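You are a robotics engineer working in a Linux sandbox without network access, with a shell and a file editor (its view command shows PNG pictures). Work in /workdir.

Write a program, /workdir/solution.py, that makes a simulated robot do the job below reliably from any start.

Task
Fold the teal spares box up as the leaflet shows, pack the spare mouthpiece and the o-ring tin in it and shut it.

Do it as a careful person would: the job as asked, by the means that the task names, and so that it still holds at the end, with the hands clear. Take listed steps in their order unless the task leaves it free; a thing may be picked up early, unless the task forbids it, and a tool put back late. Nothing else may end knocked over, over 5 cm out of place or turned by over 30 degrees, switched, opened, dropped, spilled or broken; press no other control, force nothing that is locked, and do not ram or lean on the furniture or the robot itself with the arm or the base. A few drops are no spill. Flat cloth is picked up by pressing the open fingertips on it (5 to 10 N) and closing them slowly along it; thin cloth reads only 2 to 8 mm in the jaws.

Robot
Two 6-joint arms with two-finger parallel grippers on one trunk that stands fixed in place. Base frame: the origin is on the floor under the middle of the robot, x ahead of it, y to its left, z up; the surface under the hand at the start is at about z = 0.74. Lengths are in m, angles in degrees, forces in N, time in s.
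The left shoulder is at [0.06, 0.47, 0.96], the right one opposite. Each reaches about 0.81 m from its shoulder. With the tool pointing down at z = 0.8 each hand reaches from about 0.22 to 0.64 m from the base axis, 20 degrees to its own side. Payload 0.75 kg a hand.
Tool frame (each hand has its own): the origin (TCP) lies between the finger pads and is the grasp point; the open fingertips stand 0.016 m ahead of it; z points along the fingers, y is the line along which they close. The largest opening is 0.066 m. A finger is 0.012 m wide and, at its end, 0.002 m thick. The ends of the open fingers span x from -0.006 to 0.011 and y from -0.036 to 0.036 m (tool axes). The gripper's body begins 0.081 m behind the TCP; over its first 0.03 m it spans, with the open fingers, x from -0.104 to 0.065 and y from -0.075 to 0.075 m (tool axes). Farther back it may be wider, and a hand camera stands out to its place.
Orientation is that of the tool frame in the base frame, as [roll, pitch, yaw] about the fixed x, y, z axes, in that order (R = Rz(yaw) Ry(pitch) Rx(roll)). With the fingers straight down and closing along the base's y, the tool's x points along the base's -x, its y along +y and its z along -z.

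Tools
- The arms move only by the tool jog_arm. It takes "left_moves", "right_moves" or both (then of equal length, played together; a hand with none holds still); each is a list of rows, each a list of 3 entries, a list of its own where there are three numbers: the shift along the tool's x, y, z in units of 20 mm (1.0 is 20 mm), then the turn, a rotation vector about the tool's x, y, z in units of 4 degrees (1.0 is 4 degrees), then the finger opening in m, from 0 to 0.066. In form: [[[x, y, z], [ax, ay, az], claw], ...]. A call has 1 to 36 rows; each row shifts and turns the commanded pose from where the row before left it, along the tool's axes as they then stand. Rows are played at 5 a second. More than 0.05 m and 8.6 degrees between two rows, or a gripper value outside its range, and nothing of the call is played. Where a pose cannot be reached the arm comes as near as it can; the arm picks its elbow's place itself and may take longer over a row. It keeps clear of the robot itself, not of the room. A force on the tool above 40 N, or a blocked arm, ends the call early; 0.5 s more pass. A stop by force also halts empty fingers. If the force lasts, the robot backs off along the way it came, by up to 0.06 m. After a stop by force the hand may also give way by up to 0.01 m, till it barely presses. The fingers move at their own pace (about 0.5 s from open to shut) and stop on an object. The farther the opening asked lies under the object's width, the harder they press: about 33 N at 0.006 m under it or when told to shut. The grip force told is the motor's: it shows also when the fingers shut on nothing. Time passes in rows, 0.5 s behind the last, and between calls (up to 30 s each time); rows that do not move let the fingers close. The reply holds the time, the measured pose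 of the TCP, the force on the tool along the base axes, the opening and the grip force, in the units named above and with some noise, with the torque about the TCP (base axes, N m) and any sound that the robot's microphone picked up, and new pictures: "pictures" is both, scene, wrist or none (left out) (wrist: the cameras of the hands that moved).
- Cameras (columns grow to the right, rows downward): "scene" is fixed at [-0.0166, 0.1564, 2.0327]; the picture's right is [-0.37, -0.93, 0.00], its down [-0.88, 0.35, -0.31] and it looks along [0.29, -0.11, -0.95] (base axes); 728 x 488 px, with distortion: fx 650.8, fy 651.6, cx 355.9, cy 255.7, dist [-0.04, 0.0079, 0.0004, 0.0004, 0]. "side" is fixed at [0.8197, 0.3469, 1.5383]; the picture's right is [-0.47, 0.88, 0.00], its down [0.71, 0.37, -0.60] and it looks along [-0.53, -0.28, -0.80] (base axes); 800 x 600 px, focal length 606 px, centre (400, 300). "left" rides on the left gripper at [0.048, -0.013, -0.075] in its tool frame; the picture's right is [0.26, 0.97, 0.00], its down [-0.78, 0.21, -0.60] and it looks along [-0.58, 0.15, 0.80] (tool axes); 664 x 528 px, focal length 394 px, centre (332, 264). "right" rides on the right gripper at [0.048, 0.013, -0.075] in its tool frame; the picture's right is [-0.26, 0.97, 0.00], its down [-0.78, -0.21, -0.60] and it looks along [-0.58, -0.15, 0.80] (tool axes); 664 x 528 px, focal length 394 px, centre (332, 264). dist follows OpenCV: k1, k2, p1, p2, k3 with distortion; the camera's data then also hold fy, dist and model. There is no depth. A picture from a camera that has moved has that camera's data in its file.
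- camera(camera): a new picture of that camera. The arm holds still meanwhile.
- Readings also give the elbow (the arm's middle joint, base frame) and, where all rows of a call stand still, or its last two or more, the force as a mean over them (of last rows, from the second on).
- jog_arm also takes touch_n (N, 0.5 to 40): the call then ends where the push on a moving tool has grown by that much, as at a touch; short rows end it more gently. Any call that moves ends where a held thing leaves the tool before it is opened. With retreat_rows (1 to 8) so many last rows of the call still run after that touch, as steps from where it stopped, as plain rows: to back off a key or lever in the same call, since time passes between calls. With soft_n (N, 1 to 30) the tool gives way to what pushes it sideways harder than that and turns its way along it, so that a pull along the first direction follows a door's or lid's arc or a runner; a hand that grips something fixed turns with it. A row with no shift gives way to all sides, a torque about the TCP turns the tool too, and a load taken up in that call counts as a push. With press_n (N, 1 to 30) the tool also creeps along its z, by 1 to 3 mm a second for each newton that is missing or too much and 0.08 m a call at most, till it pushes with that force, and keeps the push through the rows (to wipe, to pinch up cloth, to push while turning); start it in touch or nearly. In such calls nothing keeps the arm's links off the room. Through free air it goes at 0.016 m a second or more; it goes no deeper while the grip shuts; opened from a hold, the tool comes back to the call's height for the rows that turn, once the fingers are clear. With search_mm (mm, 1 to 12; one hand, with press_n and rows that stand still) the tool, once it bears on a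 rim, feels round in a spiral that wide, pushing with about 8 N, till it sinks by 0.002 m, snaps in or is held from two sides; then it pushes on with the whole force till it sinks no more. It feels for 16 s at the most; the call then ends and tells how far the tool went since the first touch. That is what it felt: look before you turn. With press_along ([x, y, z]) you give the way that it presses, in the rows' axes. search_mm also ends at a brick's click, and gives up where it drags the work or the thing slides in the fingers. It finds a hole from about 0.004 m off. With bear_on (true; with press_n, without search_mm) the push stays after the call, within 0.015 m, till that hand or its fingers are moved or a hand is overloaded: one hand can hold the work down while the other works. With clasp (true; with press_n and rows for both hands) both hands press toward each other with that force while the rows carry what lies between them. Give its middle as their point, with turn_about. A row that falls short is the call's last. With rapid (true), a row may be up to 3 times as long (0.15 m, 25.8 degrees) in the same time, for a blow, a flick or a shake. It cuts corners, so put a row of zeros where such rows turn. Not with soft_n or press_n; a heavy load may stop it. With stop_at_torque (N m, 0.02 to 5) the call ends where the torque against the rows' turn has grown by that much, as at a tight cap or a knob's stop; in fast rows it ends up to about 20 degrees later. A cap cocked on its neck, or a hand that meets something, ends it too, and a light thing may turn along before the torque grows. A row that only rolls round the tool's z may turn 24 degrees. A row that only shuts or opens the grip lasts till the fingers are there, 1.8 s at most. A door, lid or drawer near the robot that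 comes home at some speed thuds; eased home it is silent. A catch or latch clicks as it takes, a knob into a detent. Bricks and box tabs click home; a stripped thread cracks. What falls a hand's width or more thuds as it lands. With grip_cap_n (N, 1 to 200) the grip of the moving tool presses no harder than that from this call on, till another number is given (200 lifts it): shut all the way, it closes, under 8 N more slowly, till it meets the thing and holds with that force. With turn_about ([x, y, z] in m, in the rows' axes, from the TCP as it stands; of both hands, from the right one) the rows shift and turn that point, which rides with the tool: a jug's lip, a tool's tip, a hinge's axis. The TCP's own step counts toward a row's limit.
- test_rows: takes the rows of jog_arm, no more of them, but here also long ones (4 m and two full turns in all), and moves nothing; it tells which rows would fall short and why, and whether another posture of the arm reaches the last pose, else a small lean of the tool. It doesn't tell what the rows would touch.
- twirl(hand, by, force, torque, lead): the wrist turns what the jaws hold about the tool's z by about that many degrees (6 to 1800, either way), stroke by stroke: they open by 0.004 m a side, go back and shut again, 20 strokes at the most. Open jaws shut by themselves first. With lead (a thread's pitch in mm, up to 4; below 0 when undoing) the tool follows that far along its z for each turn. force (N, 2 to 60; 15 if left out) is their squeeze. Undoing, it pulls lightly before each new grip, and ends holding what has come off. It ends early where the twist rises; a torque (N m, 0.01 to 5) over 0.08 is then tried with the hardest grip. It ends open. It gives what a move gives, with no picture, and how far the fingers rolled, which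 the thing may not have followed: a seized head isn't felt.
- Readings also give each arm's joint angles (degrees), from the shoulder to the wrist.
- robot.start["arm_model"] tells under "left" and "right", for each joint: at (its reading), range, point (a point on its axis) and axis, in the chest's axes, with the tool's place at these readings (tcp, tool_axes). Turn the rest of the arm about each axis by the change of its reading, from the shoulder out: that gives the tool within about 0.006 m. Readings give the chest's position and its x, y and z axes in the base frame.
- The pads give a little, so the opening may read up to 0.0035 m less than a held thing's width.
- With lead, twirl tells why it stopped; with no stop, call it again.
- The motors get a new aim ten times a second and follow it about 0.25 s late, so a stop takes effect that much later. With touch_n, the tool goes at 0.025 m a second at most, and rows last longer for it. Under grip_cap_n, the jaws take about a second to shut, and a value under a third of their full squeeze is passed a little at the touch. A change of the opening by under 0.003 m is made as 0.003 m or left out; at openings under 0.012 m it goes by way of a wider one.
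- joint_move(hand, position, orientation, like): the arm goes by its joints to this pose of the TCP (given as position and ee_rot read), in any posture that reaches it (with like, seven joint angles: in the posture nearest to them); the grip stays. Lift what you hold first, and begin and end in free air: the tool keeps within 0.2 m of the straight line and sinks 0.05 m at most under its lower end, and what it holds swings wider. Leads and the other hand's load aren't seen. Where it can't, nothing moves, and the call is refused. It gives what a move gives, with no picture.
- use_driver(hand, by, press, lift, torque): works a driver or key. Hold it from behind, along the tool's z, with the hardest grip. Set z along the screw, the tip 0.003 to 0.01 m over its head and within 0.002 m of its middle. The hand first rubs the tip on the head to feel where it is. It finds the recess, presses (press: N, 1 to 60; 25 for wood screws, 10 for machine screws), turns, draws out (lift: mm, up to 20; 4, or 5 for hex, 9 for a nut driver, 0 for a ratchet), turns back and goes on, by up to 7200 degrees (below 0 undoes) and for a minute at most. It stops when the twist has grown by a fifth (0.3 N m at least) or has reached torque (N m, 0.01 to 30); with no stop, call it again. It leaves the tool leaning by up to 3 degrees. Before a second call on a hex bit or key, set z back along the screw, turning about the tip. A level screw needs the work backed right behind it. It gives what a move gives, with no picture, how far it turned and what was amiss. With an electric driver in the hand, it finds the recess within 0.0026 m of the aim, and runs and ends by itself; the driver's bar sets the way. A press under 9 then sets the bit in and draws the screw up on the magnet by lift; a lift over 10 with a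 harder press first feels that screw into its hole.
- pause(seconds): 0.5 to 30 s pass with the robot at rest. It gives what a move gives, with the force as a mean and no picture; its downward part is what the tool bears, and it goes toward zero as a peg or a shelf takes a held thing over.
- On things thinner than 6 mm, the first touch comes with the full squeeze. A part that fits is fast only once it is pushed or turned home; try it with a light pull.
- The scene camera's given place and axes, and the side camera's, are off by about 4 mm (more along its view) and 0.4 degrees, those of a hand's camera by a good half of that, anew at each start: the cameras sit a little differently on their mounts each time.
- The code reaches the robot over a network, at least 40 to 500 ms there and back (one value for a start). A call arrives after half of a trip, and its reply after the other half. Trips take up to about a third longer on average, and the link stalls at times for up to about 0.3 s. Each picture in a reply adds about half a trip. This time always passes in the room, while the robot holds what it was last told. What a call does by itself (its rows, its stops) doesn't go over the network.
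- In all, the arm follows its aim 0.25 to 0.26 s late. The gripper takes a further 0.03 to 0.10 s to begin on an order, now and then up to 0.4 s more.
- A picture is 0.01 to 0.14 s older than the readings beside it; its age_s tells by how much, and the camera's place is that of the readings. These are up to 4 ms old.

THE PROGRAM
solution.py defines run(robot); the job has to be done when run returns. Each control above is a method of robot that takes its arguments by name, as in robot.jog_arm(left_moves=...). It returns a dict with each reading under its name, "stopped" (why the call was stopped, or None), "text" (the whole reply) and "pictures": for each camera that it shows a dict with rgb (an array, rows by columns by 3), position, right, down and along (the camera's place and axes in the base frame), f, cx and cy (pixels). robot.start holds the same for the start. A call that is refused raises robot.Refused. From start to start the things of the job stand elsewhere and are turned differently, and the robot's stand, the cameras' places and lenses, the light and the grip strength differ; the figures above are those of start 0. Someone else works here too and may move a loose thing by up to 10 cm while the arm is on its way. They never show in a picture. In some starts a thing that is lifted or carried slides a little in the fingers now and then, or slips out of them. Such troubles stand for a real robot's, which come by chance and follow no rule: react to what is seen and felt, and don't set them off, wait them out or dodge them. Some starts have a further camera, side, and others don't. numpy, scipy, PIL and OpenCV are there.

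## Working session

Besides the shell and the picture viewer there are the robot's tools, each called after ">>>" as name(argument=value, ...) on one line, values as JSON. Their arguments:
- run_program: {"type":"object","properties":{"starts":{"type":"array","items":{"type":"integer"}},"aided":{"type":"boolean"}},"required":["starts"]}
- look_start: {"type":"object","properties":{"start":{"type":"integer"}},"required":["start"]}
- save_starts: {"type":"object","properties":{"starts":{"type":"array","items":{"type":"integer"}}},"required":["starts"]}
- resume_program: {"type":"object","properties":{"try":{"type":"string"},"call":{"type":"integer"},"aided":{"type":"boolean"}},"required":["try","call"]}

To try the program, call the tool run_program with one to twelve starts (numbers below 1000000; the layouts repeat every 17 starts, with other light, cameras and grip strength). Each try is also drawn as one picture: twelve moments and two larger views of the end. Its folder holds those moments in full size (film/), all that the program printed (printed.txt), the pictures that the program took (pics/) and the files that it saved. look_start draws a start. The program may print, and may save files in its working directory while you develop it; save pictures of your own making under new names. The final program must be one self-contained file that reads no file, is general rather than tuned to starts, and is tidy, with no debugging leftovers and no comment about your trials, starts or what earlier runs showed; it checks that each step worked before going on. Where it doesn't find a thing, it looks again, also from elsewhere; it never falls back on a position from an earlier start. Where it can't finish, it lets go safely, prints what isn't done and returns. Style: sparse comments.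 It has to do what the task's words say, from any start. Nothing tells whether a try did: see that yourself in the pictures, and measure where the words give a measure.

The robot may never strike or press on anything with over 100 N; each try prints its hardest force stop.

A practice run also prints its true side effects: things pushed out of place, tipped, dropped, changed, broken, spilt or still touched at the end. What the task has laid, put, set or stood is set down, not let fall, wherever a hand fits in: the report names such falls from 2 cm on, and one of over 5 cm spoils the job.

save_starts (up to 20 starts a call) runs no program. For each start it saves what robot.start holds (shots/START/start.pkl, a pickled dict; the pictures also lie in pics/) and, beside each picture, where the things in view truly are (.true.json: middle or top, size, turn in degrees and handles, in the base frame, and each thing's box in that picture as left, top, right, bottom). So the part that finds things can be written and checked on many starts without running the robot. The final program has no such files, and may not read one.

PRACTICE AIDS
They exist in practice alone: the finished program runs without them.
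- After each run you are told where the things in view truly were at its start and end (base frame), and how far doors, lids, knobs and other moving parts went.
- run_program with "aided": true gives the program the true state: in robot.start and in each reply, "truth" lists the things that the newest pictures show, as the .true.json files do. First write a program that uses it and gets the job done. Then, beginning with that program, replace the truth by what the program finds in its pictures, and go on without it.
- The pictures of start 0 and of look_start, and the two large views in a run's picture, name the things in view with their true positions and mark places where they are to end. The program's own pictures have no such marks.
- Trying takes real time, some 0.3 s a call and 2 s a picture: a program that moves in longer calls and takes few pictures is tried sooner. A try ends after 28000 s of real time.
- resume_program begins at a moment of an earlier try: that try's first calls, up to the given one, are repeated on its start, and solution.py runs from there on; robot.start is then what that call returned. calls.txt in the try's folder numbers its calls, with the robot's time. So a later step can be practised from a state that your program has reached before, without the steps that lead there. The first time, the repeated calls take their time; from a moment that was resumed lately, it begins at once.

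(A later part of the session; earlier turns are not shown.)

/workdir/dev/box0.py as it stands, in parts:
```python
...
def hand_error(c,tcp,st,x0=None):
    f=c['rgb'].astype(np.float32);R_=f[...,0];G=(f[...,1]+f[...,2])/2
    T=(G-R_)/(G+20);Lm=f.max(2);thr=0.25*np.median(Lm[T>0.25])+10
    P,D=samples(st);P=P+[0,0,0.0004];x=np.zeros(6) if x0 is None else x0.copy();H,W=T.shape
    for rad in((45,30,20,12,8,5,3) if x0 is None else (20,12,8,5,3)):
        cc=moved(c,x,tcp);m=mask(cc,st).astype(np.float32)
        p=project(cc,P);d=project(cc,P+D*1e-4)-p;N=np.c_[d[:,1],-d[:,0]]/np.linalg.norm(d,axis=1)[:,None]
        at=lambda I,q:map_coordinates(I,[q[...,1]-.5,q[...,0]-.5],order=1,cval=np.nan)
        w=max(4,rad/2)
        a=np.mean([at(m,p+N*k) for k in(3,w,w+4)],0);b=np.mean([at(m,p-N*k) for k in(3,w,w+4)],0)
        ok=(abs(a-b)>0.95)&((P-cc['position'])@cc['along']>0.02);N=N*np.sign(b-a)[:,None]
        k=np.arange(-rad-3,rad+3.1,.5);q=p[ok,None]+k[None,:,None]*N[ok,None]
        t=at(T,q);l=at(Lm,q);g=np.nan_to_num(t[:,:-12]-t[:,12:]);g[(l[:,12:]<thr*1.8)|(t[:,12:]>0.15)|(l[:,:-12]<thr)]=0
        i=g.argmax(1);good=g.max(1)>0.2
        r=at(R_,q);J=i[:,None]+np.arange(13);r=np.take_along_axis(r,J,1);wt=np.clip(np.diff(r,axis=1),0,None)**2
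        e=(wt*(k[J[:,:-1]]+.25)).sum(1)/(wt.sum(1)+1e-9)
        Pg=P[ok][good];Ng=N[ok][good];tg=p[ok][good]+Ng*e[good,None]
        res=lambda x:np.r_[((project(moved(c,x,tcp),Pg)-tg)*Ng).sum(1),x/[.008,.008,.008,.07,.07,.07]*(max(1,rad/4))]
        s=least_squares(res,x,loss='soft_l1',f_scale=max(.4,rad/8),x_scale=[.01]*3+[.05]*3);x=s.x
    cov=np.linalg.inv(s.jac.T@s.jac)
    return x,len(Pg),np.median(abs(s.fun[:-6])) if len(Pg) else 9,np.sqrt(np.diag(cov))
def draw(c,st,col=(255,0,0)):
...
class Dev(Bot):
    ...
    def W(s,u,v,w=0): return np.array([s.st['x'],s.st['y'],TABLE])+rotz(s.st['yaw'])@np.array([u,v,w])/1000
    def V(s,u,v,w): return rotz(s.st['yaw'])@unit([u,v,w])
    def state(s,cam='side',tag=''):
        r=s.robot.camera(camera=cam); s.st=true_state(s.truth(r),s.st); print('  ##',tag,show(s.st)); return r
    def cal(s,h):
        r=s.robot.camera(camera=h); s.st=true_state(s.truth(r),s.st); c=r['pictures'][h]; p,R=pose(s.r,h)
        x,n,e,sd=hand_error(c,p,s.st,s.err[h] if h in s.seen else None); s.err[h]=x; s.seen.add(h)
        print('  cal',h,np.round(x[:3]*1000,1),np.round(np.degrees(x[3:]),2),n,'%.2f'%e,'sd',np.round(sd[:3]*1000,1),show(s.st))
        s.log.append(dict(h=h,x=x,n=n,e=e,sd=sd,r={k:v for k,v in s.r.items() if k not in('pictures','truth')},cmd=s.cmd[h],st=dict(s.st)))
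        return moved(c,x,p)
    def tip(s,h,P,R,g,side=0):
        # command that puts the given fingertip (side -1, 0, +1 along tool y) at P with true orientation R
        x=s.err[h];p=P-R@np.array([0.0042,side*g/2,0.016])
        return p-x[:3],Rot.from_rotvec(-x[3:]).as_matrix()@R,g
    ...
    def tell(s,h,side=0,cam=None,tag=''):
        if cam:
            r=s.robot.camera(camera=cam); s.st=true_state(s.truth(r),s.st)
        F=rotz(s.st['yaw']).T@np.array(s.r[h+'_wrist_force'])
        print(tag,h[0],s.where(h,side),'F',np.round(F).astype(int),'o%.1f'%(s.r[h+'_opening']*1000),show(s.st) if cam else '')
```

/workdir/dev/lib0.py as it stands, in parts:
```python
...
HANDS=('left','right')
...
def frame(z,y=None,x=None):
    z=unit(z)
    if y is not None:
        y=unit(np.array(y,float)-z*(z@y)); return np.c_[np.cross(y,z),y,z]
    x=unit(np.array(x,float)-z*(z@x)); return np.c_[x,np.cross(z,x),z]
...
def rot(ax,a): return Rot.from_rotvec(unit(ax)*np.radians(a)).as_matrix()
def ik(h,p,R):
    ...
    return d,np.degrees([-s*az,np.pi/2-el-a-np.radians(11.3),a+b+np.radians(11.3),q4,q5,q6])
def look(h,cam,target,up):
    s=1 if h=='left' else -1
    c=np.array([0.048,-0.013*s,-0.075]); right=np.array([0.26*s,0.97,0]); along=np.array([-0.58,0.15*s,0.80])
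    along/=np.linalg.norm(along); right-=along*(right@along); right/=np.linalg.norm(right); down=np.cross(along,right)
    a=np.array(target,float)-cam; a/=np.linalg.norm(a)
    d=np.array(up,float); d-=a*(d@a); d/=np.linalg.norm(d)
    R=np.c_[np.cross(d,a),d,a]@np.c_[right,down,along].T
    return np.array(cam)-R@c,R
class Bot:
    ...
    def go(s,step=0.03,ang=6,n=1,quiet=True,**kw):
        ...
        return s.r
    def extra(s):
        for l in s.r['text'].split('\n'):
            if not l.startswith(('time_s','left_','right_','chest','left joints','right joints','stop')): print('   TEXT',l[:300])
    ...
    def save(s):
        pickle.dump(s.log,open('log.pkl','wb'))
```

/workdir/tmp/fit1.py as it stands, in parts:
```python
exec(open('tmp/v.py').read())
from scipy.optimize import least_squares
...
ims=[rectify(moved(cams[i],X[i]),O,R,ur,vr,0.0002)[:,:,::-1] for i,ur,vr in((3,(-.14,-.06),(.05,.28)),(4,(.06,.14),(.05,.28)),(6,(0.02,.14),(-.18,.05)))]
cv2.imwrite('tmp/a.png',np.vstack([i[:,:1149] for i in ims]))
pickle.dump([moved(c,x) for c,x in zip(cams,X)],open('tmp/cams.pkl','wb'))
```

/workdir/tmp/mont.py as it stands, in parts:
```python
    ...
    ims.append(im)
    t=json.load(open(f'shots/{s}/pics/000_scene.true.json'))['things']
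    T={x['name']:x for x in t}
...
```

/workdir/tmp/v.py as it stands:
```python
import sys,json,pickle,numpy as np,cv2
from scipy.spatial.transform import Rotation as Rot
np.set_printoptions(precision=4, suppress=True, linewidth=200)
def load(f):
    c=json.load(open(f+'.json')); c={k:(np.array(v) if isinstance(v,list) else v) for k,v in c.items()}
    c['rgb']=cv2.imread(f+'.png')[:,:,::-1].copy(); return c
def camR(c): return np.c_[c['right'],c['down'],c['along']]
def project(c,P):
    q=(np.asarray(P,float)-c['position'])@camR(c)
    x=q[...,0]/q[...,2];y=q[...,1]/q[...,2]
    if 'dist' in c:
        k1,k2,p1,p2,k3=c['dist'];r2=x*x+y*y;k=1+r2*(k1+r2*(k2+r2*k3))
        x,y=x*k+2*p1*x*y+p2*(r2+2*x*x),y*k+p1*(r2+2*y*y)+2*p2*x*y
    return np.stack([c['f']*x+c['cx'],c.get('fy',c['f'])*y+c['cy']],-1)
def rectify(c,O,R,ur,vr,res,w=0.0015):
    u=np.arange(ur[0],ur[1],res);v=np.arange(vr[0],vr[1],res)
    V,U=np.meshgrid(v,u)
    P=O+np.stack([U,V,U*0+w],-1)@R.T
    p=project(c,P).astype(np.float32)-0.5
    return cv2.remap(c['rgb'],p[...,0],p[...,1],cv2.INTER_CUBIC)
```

>>> run_program(starts=[0], aided=true)

```text
start 0: the program ran to its end; ended at 59 s after 41 calls; force stops 0; side effects: parcel is still touched; picture: runs/006_start0/film.png
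truly, at the start (base frame, m): teal spares box middle [0.359, -0.031, 0.741], turned -12.0 degrees; spare mouthpiece middle [0.379, 0.291, 0.749], turned 10.0 degrees; teal spares box inside top [0.359, -0.029, 0.742], turned -12.0 degrees; o-ring tin middle [0.393, -0.251, 0.748], turned -88.0 degrees; teal spares box lid middle [0.395, 0.135, 0.741], turned to -0.0 degrees (shut 90.0, open 0.0); teal spares box lid flap middle [0.412, 0.212, 0.741], turned to -0.0 degrees (shut 90.0, open 0.0); teal spares box left lid wing middle [0.301, 0.159, 0.741], turned to 0.0 degrees (shut 90.0, open 0.0); teal spares box back wall middle [0.378, 0.054, 0.741], turned to -0.0 degrees (shut 90.0, open 0.0); teal spares box right lid wing middle [0.491, 0.118, 0.741], turned to 0.0 degrees (shut 90.0, open 0.0); teal spares box inner wall middle [0.328, -0.172, 0.741], turned to -0.0 degrees (shut 90.0, open 0.0); teal spares box wall top middle [0.334, -0.144, 0.741], turned to -0.0 degrees (shut 90.0, open 0.0); teal spares box left back ear middle [0.272, 0.076, 0.741], turned to 0.0 degrees (shut 90.0, open 0.0); teal spares box front wall middle [0.341, -0.115, 0.741], turned to -0.0 degrees (shut 90.0, open 0.0); teal spares box right front ear middle [0.446, -0.138, 0.741], turned to -0.0 degrees (shut 90.0, open 0.0); teal spares box right back ear middle [0.483, 0.031, 0.741], turned to 0.0 degrees (shut 90.0, open 0.0); teal spares box left front ear middle [0.235, -0.092, 0.741], turned to -0.0 degrees (shut 90.0, open 0.0)
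truly, at the end (base frame, m): teal spares box middle [0.359, -0.039, 0.741], turned -14.0 degrees; spare mouthpiece middle [0.379, 0.291, 0.749], turned 10.0 degrees; teal spares box inside top [0.359, -0.038, 0.742], turned -14.0 degrees; o-ring tin middle [0.393, -0.251, 0.748], turned -88.0 degrees; teal spares box back wall middle [0.38, 0.045, 0.741], turned to 0.1 degrees (shut 90.0, open 0.0); teal spares box right side middle [0.463, -0.066, 0.741], turned to 0.1 degrees (shut 90.0, open 0.0); teal spares box right front ear middle [0.441, -0.15, 0.741], turned to -0.0 degrees (shut 90.0, open 0.0); teal spares box left back ear middle [0.276, 0.071, 0.741], turned to 0.1 degrees (shut 90.0, open 0.0); teal spares box left side middle [0.254, -0.012, 0.741], turned to 0.1 degrees (shut 90.0, open 0.0); teal spares box front wall middle [0.337, -0.123, 0.741], turned to 0.0 degrees (shut 90.0, open 0.0); teal spares box lid middle [0.401, 0.125, 0.741], turned to -0.1 degrees (shut 90.0, open 0.0); teal spares box right back ear middle [0.484, 0.017, 0.741], turned to 0.1 degrees (shut 90.0, open 0.0); teal spares box wall top middle [0.33, -0.152, 0.741], turned to 0.0 degrees (shut 90.0, open 0.0); teal spares box left lid wing middle [0.307, 0.152, 0.741], turned to 0.0 degrees (shut 90.0, open 0.0); teal spares box inner wall middle [0.322, -0.18, 0.741], turned to -0.0 degrees (shut 90.0, open 0.0); teal spares box right lid wing middle [0.496, 0.104, 0.741], turned to 0.0 degrees (shut 90.0, open 0.0)
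truly, parts that move: teal spares box lid turns from 90 (shut) to 0 (open) degrees: -0 at the start, -0.1 to -0 on the way, -0.1 at the end; teal spares box lid flap turns from 90 (shut) to 0 (open) degrees: -0 at the start, -0 to -0 on the way, -0 at the end; teal spares box left lid wing turns from 90 (shut) to 0 (open) degrees: 0 at the start, 0 to 0 on the way, 0 at the end; teal spares box back wall turns from 90 (shut) to 0 (open) degrees: -0 at the start, -0 to 0.1 on the way, 0.1 at the end; teal spares box right lid wing turns from 90 (shut) to 0 (open) degrees: 0 at the start, 0 to 0 on the way, 0 at the end; teal spares box inner wall turns from 90 (shut) to 0 (open) degrees: -0 at the start, -0 to -0 on the way, -0 at the end; teal spares box wall top turns from 90 (shut) to 0 (open) degrees: -0 at the start, -0 to -0 on the way, 0 at the end; teal spares box left back ear turns from 90 (shut) to 0 (open) degrees: 0 at the start, 0 to 0.1 on the way, 0.1 at the end
  ##  [359.1 -30.6 yaw -12.3 z741 t0] 
  cal left [ 1.5  0.3 -0.7] [-0.04  3.06 -0.56] 57 0.17 sd [1.  1.6 0.6] [359.0 -30.6 yaw -12.4 z741 t0] 
  ##  [361.1 -34.6 yaw -11.8 z741 t0] 
[[-0.2658 -0.964   0.0002]
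 [-0.7293  0.2012  0.6539]
 [-0.6305  0.1736 -0.7566]] (np.float64(0.5022527076923811), array([ 29.7512,  52.9511,  79.3243,  58.978 ,  41.4806, -88.7529]))
  cal right [-5.   4.2 -4.3] [-1.54 -2.1   4.9 ] 113 0.15 sd [1.1 2.3 1.6] [361.3 -35.1 yaw -11.9 z741 t0] 
  cal right [-7.3  2.7 -2.2] [-1.59 -1.82  4.7 ] 114 0.12 sd [1.4 2.8 2. ] [361.4 -35.4 yaw -11.9 z741 t0] 
 r [138.2 -27.8   4.5] F [-3 -2  2] o65.9 
(134, 0) r [139.1 -25.9   4.2] F [-1 -2  3] o65.9 [361.4 -35.4 yaw -11.9 z741 t0] 
(129, 0) r [136.3 -23.1   4.5] F [2 0 5] o65.9 [361.4 -35.5 yaw -11.9 z741 t0] 
(129, 6) r [135.1 -24.5   4.5] F [5 4 1] o65.9 [361.4 -35.5 yaw -11.9 z741 t0] 
(128, 14) r [134.1 -24.9   5.9] F [ 4  3 -3] o65.9 [360.6 -36.7 yaw -12.6 z741 t0] RS 2
(126, 22) r [133.5 -24.7  13.3] F [ 5  3 -4] o65.9 [359.3 -37.6 yaw -13.4 z741 t0] RS 9
(117, 30) r [117.8 -22.2  21.6] F [ 2  2 -2] o65.9 [358.0 -38.4 yaw -14.4 z741 t0] 
(104, 39) r [104.3 -25.1  31.2] F [ 4  3 -3] o65.9 [358.0 -38.5 yaw -14.3 z741 t0] 
90 r [ 82.  -24.7  37.6] F [ 3  3 -3] o65.9 [358.1 -38.7 yaw -14.3 z741 t0] 
back r [115.4 -24.2  24.7] F [-2 -2  2] o65.9 [358.1 -38.8 yaw -14.3 z741 t0] 
110 r [ 67.2 -25.9  35.2] F [ 2  4 -2] o65.9 [358.2 -38.8 yaw -14.3 z741 t0] 
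back r [117.6 -23.7  24.3] F [-3 -1  2] o65.9 [358.2 -38.9 yaw -14.3 z741 t0] 
130 r [ 54.  -25.7  29.1] F [ 3  2 -2] o65.9 [358.2 -39.0 yaw -14.4 z741 t0] 
back r [118.  -23.6  25.9] F [-3 -2  1] o65.9 [358.4 -39.0 yaw -14.4 z741 t0] 
150 r [ 44.7 -23.5  26.7] F [1 0 0] o65.9 [358.3 -39.1 yaw -14.5 z741 t0] 
back r [116.1 -24.4  25.3] F [-3 -3  2] o65.9 [358.4 -39.1 yaw -14.5 z741 t0] 
  ##  [358.6 -39.3 yaw -14.5 z741 t0]
```

```bash
cd /workdir; cat > dev/e4.py <<'E'
def run(robot):
    b=Dev(robot)
    b.state('scene')
    RL=frame(b.V(0,-1,-1.1),y=b.V(-1,0,0))
    b.go(left=b.tip('left',b.W(0,40,70),RL,0.066)); b.cal('left')
    b.go(left=[b.tip('left',b.W(-20,20+k,w),RL,0.066) for w,k in ((20,0),(5,0),(-4,3),(-12,6),(-22,10))],n=2); b.tell('left',0,'scene')
    RR=rot(b.V(0,1,0),10)@frame(b.V(0,1,-1.2),y=b.V(-1,0,0))
    S=-1
    b.go(right=b.tip('right',b.W(145,-60,60),RR,0.066,S)); b.cal('right')
    b.go(right=[b.tip('right',b.W(141,-15,w),RR,0.066,S) for w in (15,0)],n=2); b.cal('right'); b.tell('right',S)
    def arc(a,r): return (81+r*np.cos(np.radians(a)),r*np.sin(np.radians(a)))
    for u,w in((132,1),(125,2),(123,8),(121,16),(118,24),(113,32),(105,38)):
        b.go(right=b.tip('right',b.W(u,-15,w),RR,0.066,S),n=2); b.tell('right',S,'side',(round(u),round(w)))
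    b.go(right=[b.tip('right',b.W(u,-15,w),RR,0.066,S) for u,w in((140,45),(145,10))]); b.tell('right',S,'side','free')
    b.go(right=[b.tip('right',b.W(u,-15,w),RR,0.066,S) for u,w in((140,3),(125,5),(112,20))]); b.tell('right',S,'side','under')
    for a in (60,90,110,130,150):
        b.go(right=[b.tip('right',b.W(arc(k,40)[0],-15,arc(k,40)[1]),RR,0.066,S) for k in range(30,a+1,10)]); b.tell('right',S,'side',a)
        b.go(right=[b.tip('right',b.W(arc(k,40)[0],-15,arc(k,40)[1]),RR,0.066,S) for k in range(a,19,-10)]); b.tell('right',S,'side','back')
    b.robot.pause(seconds=20); b.state('side')
    b.save()
E
cat dev/lib0.py dev/box0.py dev/e4.py > solution.py
```

```text
(no output)
```

>>> run_program(starts=[0], aided=true)

```text
start 0: the program ran to its end; ended at 69 s after 49 calls; force stops 0; side effects: parcel is still touched; picture: runs/007_start0/film.png
truly, at the start (base frame, m): teal spares box middle [0.359, -0.031, 0.741], turned -12.0 degrees; spare mouthpiece middle [0.379, 0.291, 0.749], turned 10.0 degrees; teal spares box inside top [0.359, -0.029, 0.742], turned -12.0 degrees; o-ring tin middle [0.393, -0.251, 0.748], turned -88.0 degrees; teal spares box lid middle [0.395, 0.135, 0.741], turned to -0.0 degrees (shut 90.0, open 0.0); teal spares box lid flap middle [0.412, 0.212, 0.741], turned to -0.0 degrees (shut 90.0, open 0.0); teal spares box left lid wing middle [0.301, 0.159, 0.741], turned to 0.0 degrees (shut 90.0, open 0.0); teal spares box back wall middle [0.378, 0.054, 0.741], turned to -0.0 degrees (shut 90.0, open 0.0); teal spares box right lid wing middle [0.491, 0.118, 0.741], turned to 0.0 degrees (shut 90.0, open 0.0); teal spares box inner wall middle [0.328, -0.172, 0.741], turned to -0.0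 degrees (shut 90.0, open 0.0); teal spares box wall top middle [0.334, -0.144, 0.741], turned to -0.0 degrees (shut 90.0, open 0.0); teal spares box left back ear middle [0.272, 0.076, 0.741], turned to 0.0 degrees (shut 90.0, open 0.0); teal spares box front wall middle [0.341, -0.115, 0.741], turned to -0.0 degrees (shut 90.0, open 0.0); teal spares box right front ear middle [0.446, -0.138, 0.741], turned to -0.0 degrees (shut 90.0, open 0.0); teal spares box right back ear middle [0.483, 0.031, 0.741], turned to 0.0 degrees (shut 90.0, open 0.0); teal spares box left front ear middle [0.235, -0.092, 0.741], turned to -0.0 degrees (shut 90.0, open 0.0)
truly, at the end (base frame, m): teal spares box middle [0.355, -0.041, 0.741], turned -18.0 degrees; spare mouthpiece middle [0.379, 0.291, 0.749], turned 10.0 degrees; teal spares box inside top [0.355, -0.04, 0.742], turned -18.0 degrees; o-ring tin middle [0.393, -0.251, 0.748], turned -88.0 degrees; teal spares box right side middle [0.44, -0.069, 0.767], turned to 72.2 degrees (shut 90.0, open 0.0); teal spares box back wall middle [0.382, 0.042, 0.741], turned to 0.1 degrees (shut 90.0, open 0.0); teal spares box right front ear middle [0.413, -0.151, 0.766], turned to -1.2 degrees (shut 90.0, open 0.0); teal spares box left side middle [0.252, -0.007, 0.741], turned to 0.2 degrees (shut 90.0, open 0.0); teal spares box left back ear middle [0.279, 0.074, 0.741], turned to 0.2 degrees (shut 90.0, open 0.0); teal spares box right back ear middle [0.467, 0.013, 0.766], turned to -1.2 degrees (shut 90.0, open 0.0); teal spares box front wall middle [0.328, -0.123, 0.741], turned to 0.1 degrees (shut 90.0, open 0.0); teal spares box lid middle [0.407, 0.12, 0.741], turned to -0.1 degrees (shut 90.0, open 0.0); teal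 spares box wall top middle [0.319, -0.151, 0.741], turned to -0.0 degrees (shut 90.0, open 0.0); teal spares box left front ear middle [0.225, -0.09, 0.741], turned to -0.0 degrees (shut 90.0, open 0.0); teal spares box inner wall middle [0.31, -0.179, 0.741], turned to -0.0 degrees (shut 90.0, open 0.0); teal spares box left lid wing middle [0.316, 0.154, 0.741], turned to 0.0 degrees (shut 90.0, open 0.0)
truly, parts that move: teal spares box lid turns from 90 (shut) to 0 (open) degrees: -0 at the start, -0.1 to -0 on the way, -0.1 at the end; teal spares box lid flap turns from 90 (shut) to 0 (open) degrees: -0 at the start, -0 to -0 on the way, -0 at the end; teal spares box left lid wing turns from 90 (shut) to 0 (open) degrees: 0 at the start, 0 to 0 on the way, 0 at the end; teal spares box back wall turns from 90 (shut) to 0 (open) degrees: -0 at the start, -0 to 0.2 on the way, 0.1 at the end; teal spares box right lid wing turns from 90 (shut) to 0 (open) degrees: 0 at the start, 0 to 0 on the way, -0 at the end; teal spares box inner wall turns from 90 (shut) to 0 (open) degrees: -0 at the start, -0 to -0 on the way, -0 at the end; teal spares box wall top turns from 90 (shut) to 0 (open) degrees: -0 at the start, -0 to -0 on the way, -0 at the end; teal spares box left back ear turns from 90 (shut) to 0 (open) degrees: 0 at the start, 0 to 0.2 on the way, 0.2 at the end
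  ##  [359.1 -30.6 yaw -12.3 z741 t0] 
  cal left [ 1.5  0.3 -0.7] [-0.04  3.06 -0.56] 57 0.17 sd [1.  1.6 0.6] [359.0 -30.6 yaw -12.4 z741 t0] 
 l [-17.3  20.    2.1] F [-5  5 20] o65.9 [360.8 -33.2 yaw -12.1 z741 t0] 
  cal right [-6.3  1.5 -2.6] [-1.69 -2.06  4.74] 113 0.14 sd [1.4 3.2 2.3] [361.1 -33.8 yaw -12.2 z741 t0] 
  cal right [-6.8  2.4 -4. ] [-1.45 -2.18  4.82] 111 0.12 sd [1.3 2.8 1.4] [361.1 -33.8 yaw -12.2 z741 t0] 
 r [140.8 -15.2   3.1] F [-3 -4  3] o65.9 
(132, 1) r [140.7 -14.5   2.7] F [4 2 1] o65.9 [361.1 -33.9 yaw -12.2 z741 t0] 
(125, 2) r [137.2 -16.8   2.9] F [6 4 2] o65.9 [361.1 -34.0 yaw -12.2 z741 t0] 
(123, 8) r [134.6 -17.6   3. ] F [ 7  3 -3] o65.9 [360.6 -34.7 yaw -12.8 z741 t0] 
(121, 16) r [134.1 -17.8  11.1] F [ 7  3 -3] o65.9 [359.6 -35.5 yaw -13.4 z741 t0] RS 9
(118, 24) r [132.7 -17.6  18.2] F [ 8  4 -3] o65.9 [358.5 -36.4 yaw -14.3 z741 t0] RS 17
(113, 32) r [112.9 -13.3  23.4] F [ 3  2 -3] o65.9 [358.0 -37.1 yaw -14.7 z741 t0] RS 3
(105, 38) r [106.7 -16.5  30. ] F [ 3  3 -4] o65.9 [358.0 -37.1 yaw -14.7 z741 t0] RS 3
free r [139.8 -13.5  12. ] F [-2 -2  2] o65.9 [358.0 -37.2 yaw -14.7 z741 t0] RS 3
under r [132.1 -16.4  16.1] F [ 7  3 -2] o65.9 [355.7 -39.1 yaw -16.6 z741 t0] RS 17
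60 r [121.8 -16.4  33.7] F [ 7  2 -1] o65.9 [354.0 -40.5 yaw -17.9 z741 t0] RS 42
back r [122.8 -16.5  17.1] F [ 0 -2  3] o65.9 [354.0 -40.5 yaw -17.9 z741 t0] RS 34
90 r [ 89.4 -17.7  35.1] F [ 5  2 -1] o65.9 [354.0 -40.7 yaw -18.0 z741 t0] RS 79
back r [117.1 -14.2  16.5] F [-3 -2  2] o65.9 [354.0 -40.8 yaw -18.0 z741 t0] RS 41
110 r [ 75.2 -17.7  33.4] F [ 4  4 -2] o65.9 [354.0 -40.8 yaw -18.0 z741 t0] RS 103
back r [114.6 -14.3  17. ] F [-2 -2  1] o65.9 [354.1 -40.8 yaw -18.0 z741 t0] RS 51
130 r [ 65.8 -17.7  28.3] F [ 4  1 -2] o65.9 [354.1 -40.8 yaw -18.0 z741 t0] RS 122
back r [114.4 -14.9  16.4] F [-3 -3  2] o65.9 [354.2 -40.8 yaw -18.0 z741 t0] RS 63
150 r [ 56.6 -14.1  26.2] F [2 2 2] o65.9 [354.2 -40.8 yaw -18.0 z741 t0] RS 138
back r [115.9 -15.1  16.8] F [-3 -1  2] o65.9 [354.2 -40.8 yaw -18.0 z741 t0] RS 72 RF -1 RB -1
  ##  [354.7 -40.9 yaw -18.1 z741 t0] RS 72 RF -1 RB -1
```

```bash
cd /workdir
cat >> dev/box0.py <<'E'
import copy,os
class Count:
    def __init__(s,robot,n=0): s._r=robot; s.n=n; s.start=robot.start; s.Refused=robot.Refused; s.hook=None
    def __getattr__(s,k):
        f=getattr(s._r,k)
        def g(**kw):
            s.n+=1
            if s.hook: s.hook(s.n-1)
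            return f(**kw)
        return g
KEEP=('cmd','g','err','st','seen','r')
def start(robot,res=None):
    c=Count(robot,res[1] if res else 0)
    if res:
        b=Dev.__new__(Dev); b.robot=c; b.log=[]
        snaps=pickle.load(open(f'/workdir/runs/{res[0]}/snaps.pkl','rb')); b.__dict__.update(copy.deepcopy(snaps[res[1]]))
        b.snaps={k:v for k,v in snaps.items() if k<=res[1]}
    else: b=Dev(c); b.snaps={}
    return b
def mark(b,tag=''):
    d={k:getattr(b,k) for k in KEEP}; d['r']={k:v for k,v in b.r.items() if k not in('pictures','truth')}
    b.snaps[b.robot.n]=copy.deepcopy(d); pickle.dump(b.snaps,open('snaps.pkl','wb')); print('MARK',tag,b.robot.n)
E
cat > dev/e4.py <<'E'
def run(robot):
    b=start(robot)
    b.state('scene')
    RL=frame(b.V(0,-1,-1.1),y=b.V(-1,0,0))
    b.go(left=b.tip('left',b.W(0,40,70),RL,0.066)); b.cal('left')
    b.go(left=[b.tip('left',b.W(-40,0+k,w),RL,0.066) for w,k in ((20,0),(5,0),(-4,3),(-12,6),(-22,10))],n=2); b.tell('left',0,'scene')
    RR=rot(b.V(0,1,0),10)@frame(b.V(0,1,-1.2),y=b.V(-1,0,0))
    S=-1
    b.go(right=b.tip('right',b.W(145,-60,60),RR,0.066,S)); b.cal('right')
    b.go(right=[b.tip('right',b.W(141,-15,w),RR,0.066,S) for w in (15,0)],n=2); b.cal('right')
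    def arc(a,r): return b.tip('right',b.W(81+r*np.cos(np.radians(a)),-15,r*np.sin(np.radians(a))),RR,0.066,S)
    for u,w in((132,1),(123,2),(121,8),(119,16),(116,24),(112,30),(107,36)):
        b.go(right=b.tip('right',b.W(u,-15,w),RR,0.066,S),n=2); b.tell('right',S,'side',(round(u),round(w)))
    b.go(right=[b.tip('right',b.W(u,-15,w),RR,0.066,S) for u,w in((140,45),(145,10))]); b.tell('right',S,'side','free')
    b.go(right=[b.tip('right',b.W(u,-15,w),RR,0.066,S) for u,w in((140,3),(125,3),(112,15))]); b.tell('right',S,'side','under')
    mark(b)
    for a,dwell in ((100,0),(100,0),(100,30),(140,0),(140,30),(170,0),(185,0),(185,20),(100,0)):
        b.go(right=[arc(k,40) for k in range(30,a+1,5)][::-2][::-1])
        if dwell: b.robot.pause(seconds=dwell)
        b.tell('right',S,'side',(a,dwell))
        b.go(right=[arc(k,40) for k in range(a,19,-10)]); b.tell('right',S,'side','   back')
    b.save()
E
cat dev/lib0.py dev/box0.py dev/e4.py > solution.py
```

```text
(no output)
```

>>> run_program(starts=[0], aided=true)

```text
start 0: the program ran to its end; ended at 160 s after 66 calls; force stops 0; side effects: parcel is still touched; picture: runs/008_start0/film.png
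truly, at the start (base frame, m): teal spares box middle [0.359, -0.031, 0.741], turned -12.0 degrees; spare mouthpiece middle [0.379, 0.291, 0.749], turned 10.0 degrees; teal spares box inside top [0.359, -0.029, 0.742], turned -12.0 degrees; o-ring tin middle [0.393, -0.251, 0.748], turned -88.0 degrees; teal spares box lid middle [0.395, 0.135, 0.741], turned to -0.0 degrees (shut 90.0, open 0.0); teal spares box lid flap middle [0.412, 0.212, 0.741], turned to -0.0 degrees (shut 90.0, open 0.0); teal spares box left lid wing middle [0.301, 0.159, 0.741], turned to 0.0 degrees (shut 90.0, open 0.0); teal spares box back wall middle [0.378, 0.054, 0.741], turned to -0.0 degrees (shut 90.0, open 0.0); teal spares box right lid wing middle [0.491, 0.118, 0.741], turned to 0.0 degrees (shut 90.0, open 0.0); teal spares box inner wall middle [0.328, -0.172, 0.741], turned to -0.0 degrees (shut 90.0, open 0.0); teal spares box wall top middle [0.334, -0.144, 0.741], turned to -0.0 degrees (shut 90.0, open 0.0); teal spares box left back ear middle [0.272, 0.076, 0.741], turned to 0.0 degrees (shut 90.0, open 0.0); teal spares box front wall middle [0.341, -0.115, 0.741], turned to -0.0 degrees (shut 90.0, open 0.0); teal spares box right front ear middle [0.446, -0.138, 0.741], turned to -0.0 degrees (shut 90.0, open 0.0); teal spares box right back ear middle [0.483, 0.031, 0.741], turned to 0.0 degrees (shut 90.0, open 0.0); teal spares box left front ear middle [0.235, -0.092, 0.741], turned to -0.0 degrees (shut 90.0, open 0.0)
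truly, at the end (base frame, m): teal spares box middle [0.349, -0.046, 0.741], turned -22.0 degrees; spare mouthpiece middle [0.379, 0.291, 0.749], turned 10.0 degrees; teal spares box inside top [0.349, -0.045, 0.742], turned -22.0 degrees; o-ring tin middle [0.393, -0.251, 0.748], turned -88.0 degrees; teal spares box right side middle [0.421, -0.075, 0.768], turned to 97.5 degrees (shut 90.0, open 0.0); teal spares box right front ear middle [0.411, -0.155, 0.77], turned to -44.2 degrees (shut 90.0, open 0.0); teal spares box back wall middle [0.381, 0.034, 0.741], turned to 0.1 degrees (shut 90.0, open 0.0); teal spares box left side middle [0.248, -0.006, 0.741], turned to 0.2 degrees (shut 90.0, open 0.0); teal spares box left back ear middle [0.281, 0.073, 0.741], turned to 0.1 degrees (shut 90.0, open 0.0); teal spares box right back ear middle [0.468, -0.011, 0.77], turned to -45.4 degrees (shut 90.0, open 0.0); teal spares box front wall middle [0.317, -0.127, 0.741], turned to 0.1 degrees (shut 90.0, open 0.0); teal spares box wall top middle [0.306, -0.154, 0.741], turned to -0.0 degrees (shut 90.0, open 0.0); teal spares box left front ear middle [0.217, -0.087, 0.741], turned to -0.0 degrees (shut 90.0, open 0.0); teal spares box lid middle [0.412, 0.111, 0.741], turned to -0.1 degrees (shut 90.0, open 0.0); teal spares box inner wall middle [0.295, -0.181, 0.741], turned to -0.0 degrees (shut 90.0, open 0.0); teal spares box left lid wing middle [0.322, 0.15, 0.741], turned to 0.0 degrees (shut 90.0, open 0.0)
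truly, parts that move: teal spares box lid turns from 90 (shut) to 0 (open) degrees: -0 at the start, -0.1 to -0 on the way, -0.1 at the end; teal spares box lid flap turns from 90 (shut) to 0 (open) degrees: -0 at the start, -0 to -0 on the way, -0 at the end; teal spares box left lid wing turns from 90 (shut) to 0 (open) degrees: 0 at the start, 0 to 0 on the way, 0 at the end; teal spares box back wall turns from 90 (shut) to 0 (open) degrees: -0 at the start, -0 to 0.1 on the way, 0.1 at the end; teal spares box right lid wing turns from 90 (shut) to 0 (open) degrees: 0 at the start, 0 to 0 on the way, 0 at the end; teal spares box inner wall turns from 90 (shut) to 0 (open) degrees: -0 at the start, -0 to -0 on the way, -0 at the end; teal spares box wall top turns from 90 (shut) to 0 (open) degrees: -0 at the start, -0 to -0 on the way, -0 at the end; teal spares box left back ear turns from 90 (shut) to 0 (open) degrees: 0 at the start, 0 to 0.1 on the way, 0.1 at the end
41 t0] 
(132, 1) r [134.9 -13.1   4.5] F [ 0 -1  1] o65.9 [361.1 -34.1 yaw -12.1 z741 t0] 
(123, 2) r [134.7 -14.3   3.7] F [6 5 1] o65.9 [361.1 -34.3 yaw -12.2 z741 t0] 
(121, 8) r [134.1 -14.2   3.7] F [ 8  5 -4] o65.9 [360.1 -36.1 yaw -13.3 z741 t0] 
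(119, 16) r [133.8 -14.1  11.8] F [ 7  4 -3] o65.9 [358.7 -38.1 yaw -14.4 z741 t0] RS 9
(116, 24) r [132.2 -14.   19.2] F [ 8  4 -2] o65.9 [357.1 -39.8 yaw -15.8 z741 t0] RS 17
(112, 30) r [111.9 -12.2  20.8] F [ 3  4 -2] o65.9 [356.5 -40.8 yaw -16.4 z741 t0] RS 4
(107, 36) r [108.6 -15.8  27.6] F [ 3  3 -3] o65.9 [356.5 -41.0 yaw -16.4 z741 t0] RS 4
free r [139.7 -12.6  11.9] F [-2 -2  2] o65.9 [356.5 -41.0 yaw -16.4 z741 t0] RS 4
under r [133.2 -15.4  10.1] F [ 8  3 -2] o65.9 [354.0 -43.1 yaw -18.6 z741 t0] RS 12
MARK  27
(100, 0) r [ 84.7 -14.8  34.2] F [ 5  3 -1] o65.9 [352.8 -44.1 yaw -19.5 z741 t0] RS 85
   back r [115.6 -13.5  15. ] F [-1 -3  2] o65.9 [352.9 -44.1 yaw -19.6 z741 t0] RS 42
(100, 0) r [ 81.8 -16.7  33.8] F [ 5  5 -2] o65.9 [352.9 -44.1 yaw -19.6 z741 t0] RS 89
   back r [115.8 -13.5  15.2] F [-3 -3  2] o65.9 [352.7 -44.1 yaw -19.7 z741 t0] RS 45
(100, 30) r [ 81.7 -15.8  33.5] F [ 4  4 -3] o65.9 [352.3 -44.4 yaw -19.8 z741 t0] RS 94
   back r [115.4 -14.   15.9] F [-1 -3  2] o65.9 [352.3 -44.4 yaw -19.8 z741 t0] RS 54
(140, 0) r [ 59.4 -15.2  26.8] F [3 1 1] o65.9 [352.3 -44.4 yaw -19.8 z741 t0] RS 135
   back r [115.  -13.8  16.4] F [-1 -1  2] o65.9 [352.3 -44.4 yaw -19.8 z741 t0] RS 70 RF -1 RB -1
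(140, 30) r [ 57.7 -13.7  26.4] F [3 1 0] o65.9 [352.1 -44.4 yaw -19.8 z741 t0] RS 138 RF -1 RB -1
   back r [116.3 -14.8  15.7] F [-3 -2  2] o65.9 [352.1 -44.4 yaw -19.8 z741 t0] RS 82 RF -1 RB -1
(170, 0) r [ 58.3 -10.2  21.1] F [ 1 -1  7] o65.9 [352.1 -44.4 yaw -19.8 z741 t0] RS 143 RF -7 RB -7
   back r [117.3 -10.4  16. ] F [-1 -1  2] o65.9 [350.9 -45.3 yaw -20.6 z741 t0] RS 84 RF -1 RB -1
(185, 0) r [58.5 -7.7 17.5] F [ 1 -8 18] o65.9 [350.9 -45.3 yaw -20.6 z741 t0] RS 148 RF -19 RB -19
   back r [115.9 -10.3  19.1] F [-3 -3  2] o65.9 [349.0 -46.5 yaw -21.7 z741 t0] RS 86 RF -11 RB -11
(185, 20) r [54.1 -8.7 17.2] F [-1 -9 19] o65.5 [349.2 -46.3 yaw -21.7 z741 t0] RS 163 RF -78 RB -80
   back r [113.9 -13.   19.7] F [-3 -1  2] o65.9 [349.0 -46.3 yaw -21.7 z741 t0] RS 98 RF -44 RB -45
(100, 0) r [ 76.4 -15.5  32.7] F [ 2  4 -2] o65.9 [349.0 -46.3 yaw -21.7 z741 t0] RS 100 RF -44 RB -45
   back r [115.8 -14.7  15.9] F [-2 -3  2] o65.9 [349.0 -46.3 yaw -21.7 z741 t0] RS 98 RF -44 RB -45
```

```bash
cd /workdir
cat > tmp/r2.py <<'E'
exec(open('tmp/v.py').read())
ims=[]
for s in range(17):
    c=load(f'shots/{s}/pics/000_scene')
    im=rectify(c,np.array([0,0,0.74]),np.diag([-1.,-1,1]),(-0.8,-0.05),(-0.55,0.55),0.003,0)[:,:,::-1].copy()
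    for x in(.2,.3,.4,.5,.6,.7): cv2.line(im,(0,int((.8-x)/.003)),(999,int((.8-x)/.003)),(0,0,255),1)
    cv2.line(im,(183,0),(183,999),(0,0,255),1);cv2.putText(im,str(s),(4,20),0,.7,(0,255,255),2);ims.append(im)
ims+=[ims[0]*0]*3
cv2.imwrite('tmp/a.png',np.vstack([np.hstack(ims[i:i+4]) for i in range(0,20,4)]))
# slab corner by triangulation, start 0
def ray(c,px):
    x=np.array([[px]],np.float32);K=np.array([[c['f'],0,c['cx']],[0,c.get('fy',c['f']),c['cy']],[0,0,1]])
    u=cv2.undistortPoints(x,K,c.get('dist',np.zeros(5)))[0,0];return camR(c)@np.r_[u,1]
c=load('start0/pics/000_side');d=load('start0/pics/000_scene')
for px in((779,337),(762,371),(400,212),(400,243)):
    r=ray(c,px);print(px,[np.round(c['position']+r*(z-c['position'][2])/r[2],3).tolist() for z in(.76,.78,.8,.82,.84)])
for px in((83,452),(400,325)):
    r=ray(d,px);print(px,[np.round(d['position']+r*(z-d['position'][2])/r[2],3).tolist() for z in(.76,.78,.8,.82,.84)])
E
python3 tmp/r2.py
```

```text
(779, 337) [[0.091, 0.619, 0.76], [0.11, 0.612, 0.78], [0.129, 0.605, 0.8], [0.147, 0.598, 0.82], [0.166, 0.591, 0.84]]
(762, 371) [[0.167, 0.605, 0.76], [0.183, 0.599, 0.78], [0.2, 0.592, 0.8], [0.217, 0.585, 0.82], [0.234, 0.579, 0.84]]
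(400, 212) [[0.126, -0.022, 0.76], [0.144, -0.012, 0.78], [0.162, -0.003, 0.8], [0.179, 0.007, 0.82], [0.197, 0.016, 0.84]]
(400, 243) [[0.193, 0.014, 0.76], [0.209, 0.022, 0.78], [0.225, 0.031, 0.8], [0.241, 0.039, 0.82], [0.257, 0.048, 0.84]]
(83, 452) [[0.196, 0.627, 0.76], [0.192, 0.62, 0.78], [0.189, 0.613, 0.8], [0.186, 0.605, 0.82], [0.182, 0.598, 0.84]]
(400, 325) [[0.2, -0.024, 0.76], [0.197, -0.021, 0.78], [0.193, -0.018, 0.8], [0.19, -0.016, 0.82], [0.187, -0.013, 0.84]]
```

View /workdir/tmp/a.png

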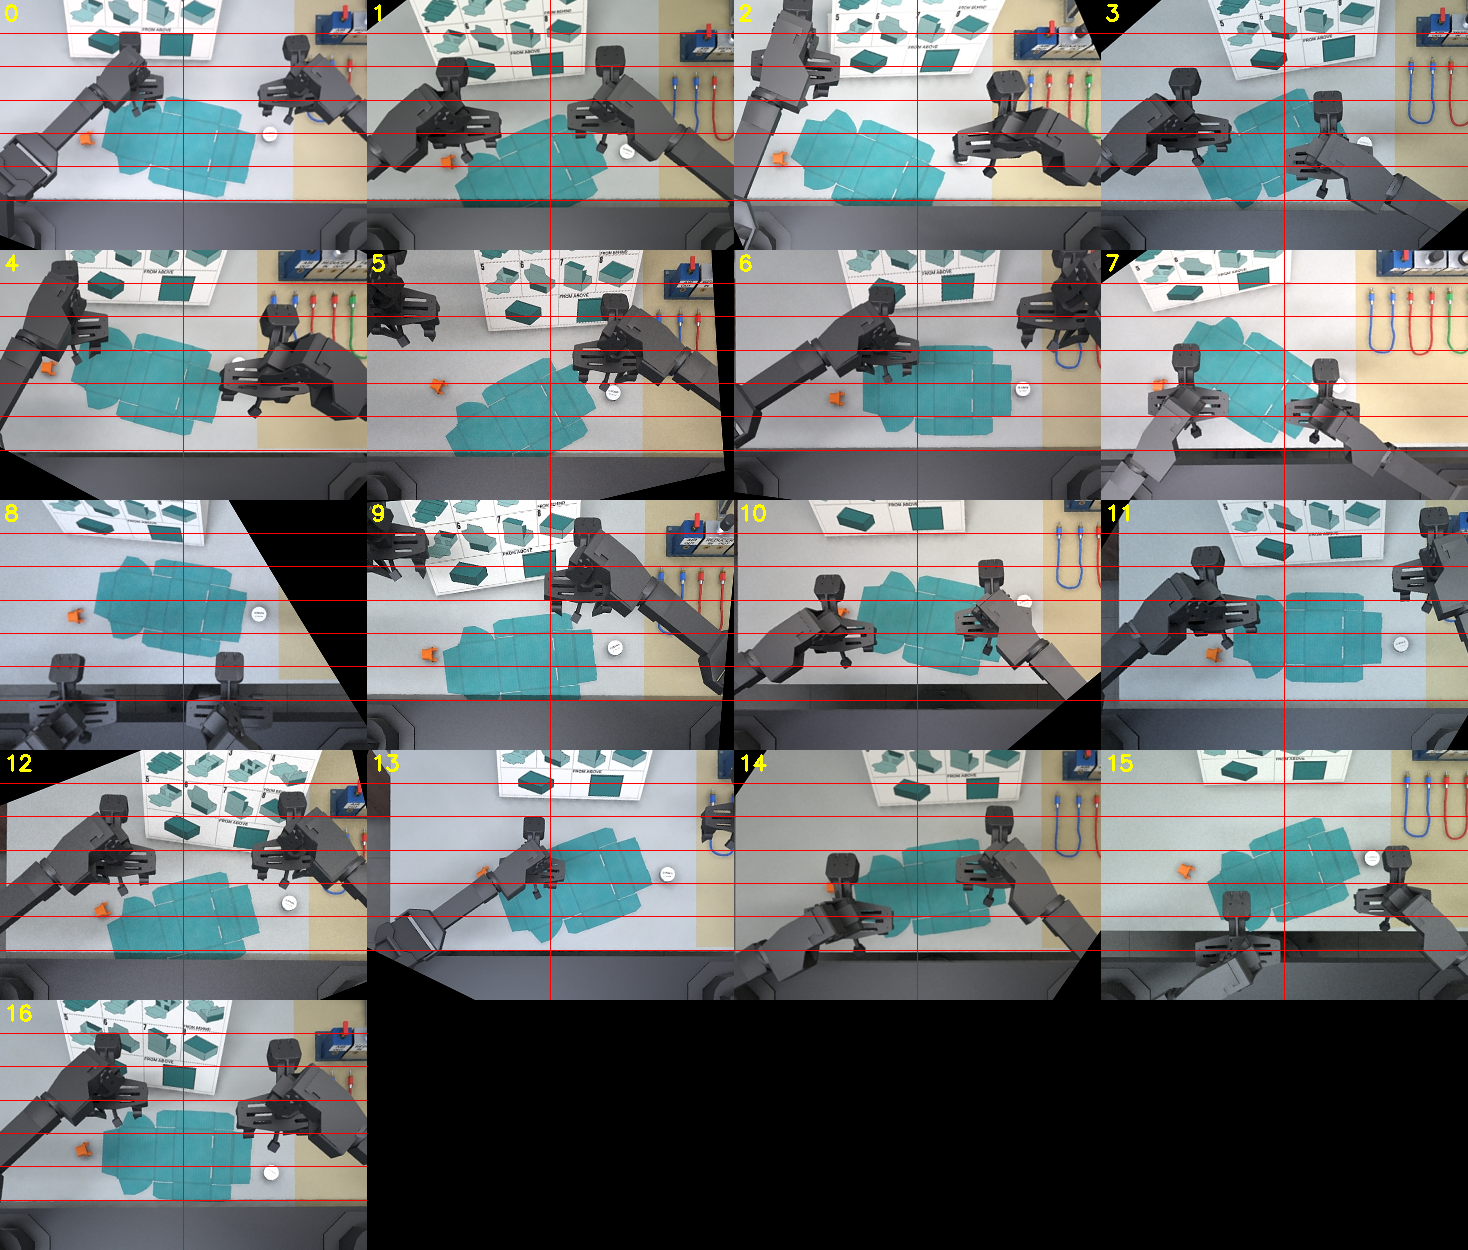

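```bash
cd /workdir
python3 - <<'E'
s=open('/workdir/dev/lib0.py').read()
s=s.replace('''def look(h''','''def fk(h,q):
    s=1 if h=='left' else -1
    q=np.radians(q);az=-s*q[0];hor=np.array([np.cos(az),np.sin(az),0]);up=np.array([0,0,1.]);side=np.cross(up,hor)
    e1=np.pi/2-q[1]-np.radians(11.3);e2=e1-(q[2]-np.radians(11.3))
    S=np.array([0.06,0.47*s,0.96]);E=S+0.3059*(hor*np.cos(e1)+up*np.sin(e1));f=hor*np.cos(e2)+up*np.sin(e2);W=E+0.3*f
    dn=np.cross(side,f);z=f*np.cos(q[4])+np.sin(q[4])*(dn*np.cos(q[3])+side*np.sin(q[3]))
    ax=np.cross(f,dn*np.cos(q[3])+side*np.sin(q[3]));y=ax*np.cos(q[5])+np.cross(z,ax)*np.sin(q[5]);p=W+0.1997*z
    A=np.array([-s*up,side,side,np.cross(dn,side),ax,z]);O=np.array([S,S,E,W,W,W])
    return p,np.c_[np.cross(y,z),y,z],np.r_[np.cross(A,p-O).T,A.T]
def look(h''')
s=s.replace('''    def extra(s):''','''    def swing(s,**T):
        Q={h:(ik(h,*s.cmd[h])[1],ik(h,*t[:2])[1]) for h,t in T.items()}
        n=int(max(np.max(abs(b-a)/[4,4,4,8,6,8]) for a,b in Q.values()))+1
        return s.go(step=0.045,ang=8,**{h:[fk(h,a+(b-a)*k/n)[:2]+tuple(T[h][2:]) for k in range(1,n+1)] for h,(a,b) in Q.items()})
    def extra(s):''')
open('/workdir/dev/lib0.py','w').write(s)
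s=open('/workdir/dev/box0.py').read()
s=s.replace("else 9,np.sqrt(np.diag(cov))","else 9,cov").replace("np.round(sd[:3]*1000,1)","np.round(np.sqrt(np.diag(sd))[:3]*1000,1)")
open('/workdir/dev/box0.py','w').write(s)
E
cat > dev/e5.py <<'E'
def run(robot):
    b=start(robot); b.state('scene'); rng=np.random.default_rng(int(b.st['x']*1e4)); D=np.diag([-1.,1,-1]); moves=[]
    b.go(right=([0.33,-0.35,1.0],D),left=([0.33,0.35,1.0],D))
    for h,sg in(('left',1),('right',-1)):
        k=0
        while k<22:
            lean=rng.uniform(5,50); az=np.radians(-sg*rng.uniform(50,105)); 
            z=np.array([np.cos(az)*np.sin(np.radians(lean)),np.sin(az)*np.sin(np.radians(lean)),-np.cos(np.radians(lean))])
            xaz=np.radians(rng.choice([180,180,180-sg*90,180-sg*45,180+sg*60]))
            R=frame(z,x=np.array([np.cos(xaz),np.sin(xaz),0]))
            P=np.array([rng.uniform(0.33,0.43),sg*rng.uniform(-0.02,0.2)+b.st['y'],rng.uniform(0.80,0.88)])
            d,q=ik(h,P,R)
            if d>0.585 or q[4]<20 or abs(q[5])>160 or (P+R@[-.104,0,-.09])[0]>0.52: continue
            k+=1
            b.swing(**{h:(P,R,0.066)}); moves.append((h,b.cmd[h],{a:v for a,v in b.r.items() if a not in('pictures','truth')}))
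            b.seen.discard(h); b.cal(h)
            for j in range(3):
                P2=P+rng.normal(size=3)*0.008
                b.go(**{h:(P2,rot(rng.normal(size=3),rng.uniform(0,3))@R)},n=int(rng.integers(1,5))); moves.append((h,b.cmd[h],{a:v for a,v in b.r.items() if a not in('pictures','truth')}))
        b.swing(**{h:(np.array([0.33,sg*0.35,1.0]),D)})
    b.save(); pickle.dump(moves,open('moves.pkl','wb'))
    print('\n'*3000)
E
cat dev/lib0.py dev/box0.py dev/e5.py > solution.py; python3 - <<'E'
exec(open('/workdir/dev/lib0.py').read())
for h in HANDS:
    q=np.array([40,30,80,35,50,-70.]);p,R,J=fk(h,q);print(ik(h,p,R))
    Jn=np.array([np.r_[fk(h,q+1e-4*e)[0]-p,Rot.from_matrix(fk(h,q+1e-4*e)[1]@R.T).as_rotvec()]/np.radians(1e-4) for e in np.eye(6)]).T
    print(abs(J-Jn).max(0))
E
```

```text
(np.float64(0.5002458803838472), array([ 40.,  30.,  80.,  35.,  50., -70.]))
[0. 0. 0. 0. 0. 0.]
(np.float64(0.5002458803838472), array([ 40.,  30.,  80.,  35.,  50., -70.]))
[0. 0. 0. 0. 0. 0.]
```

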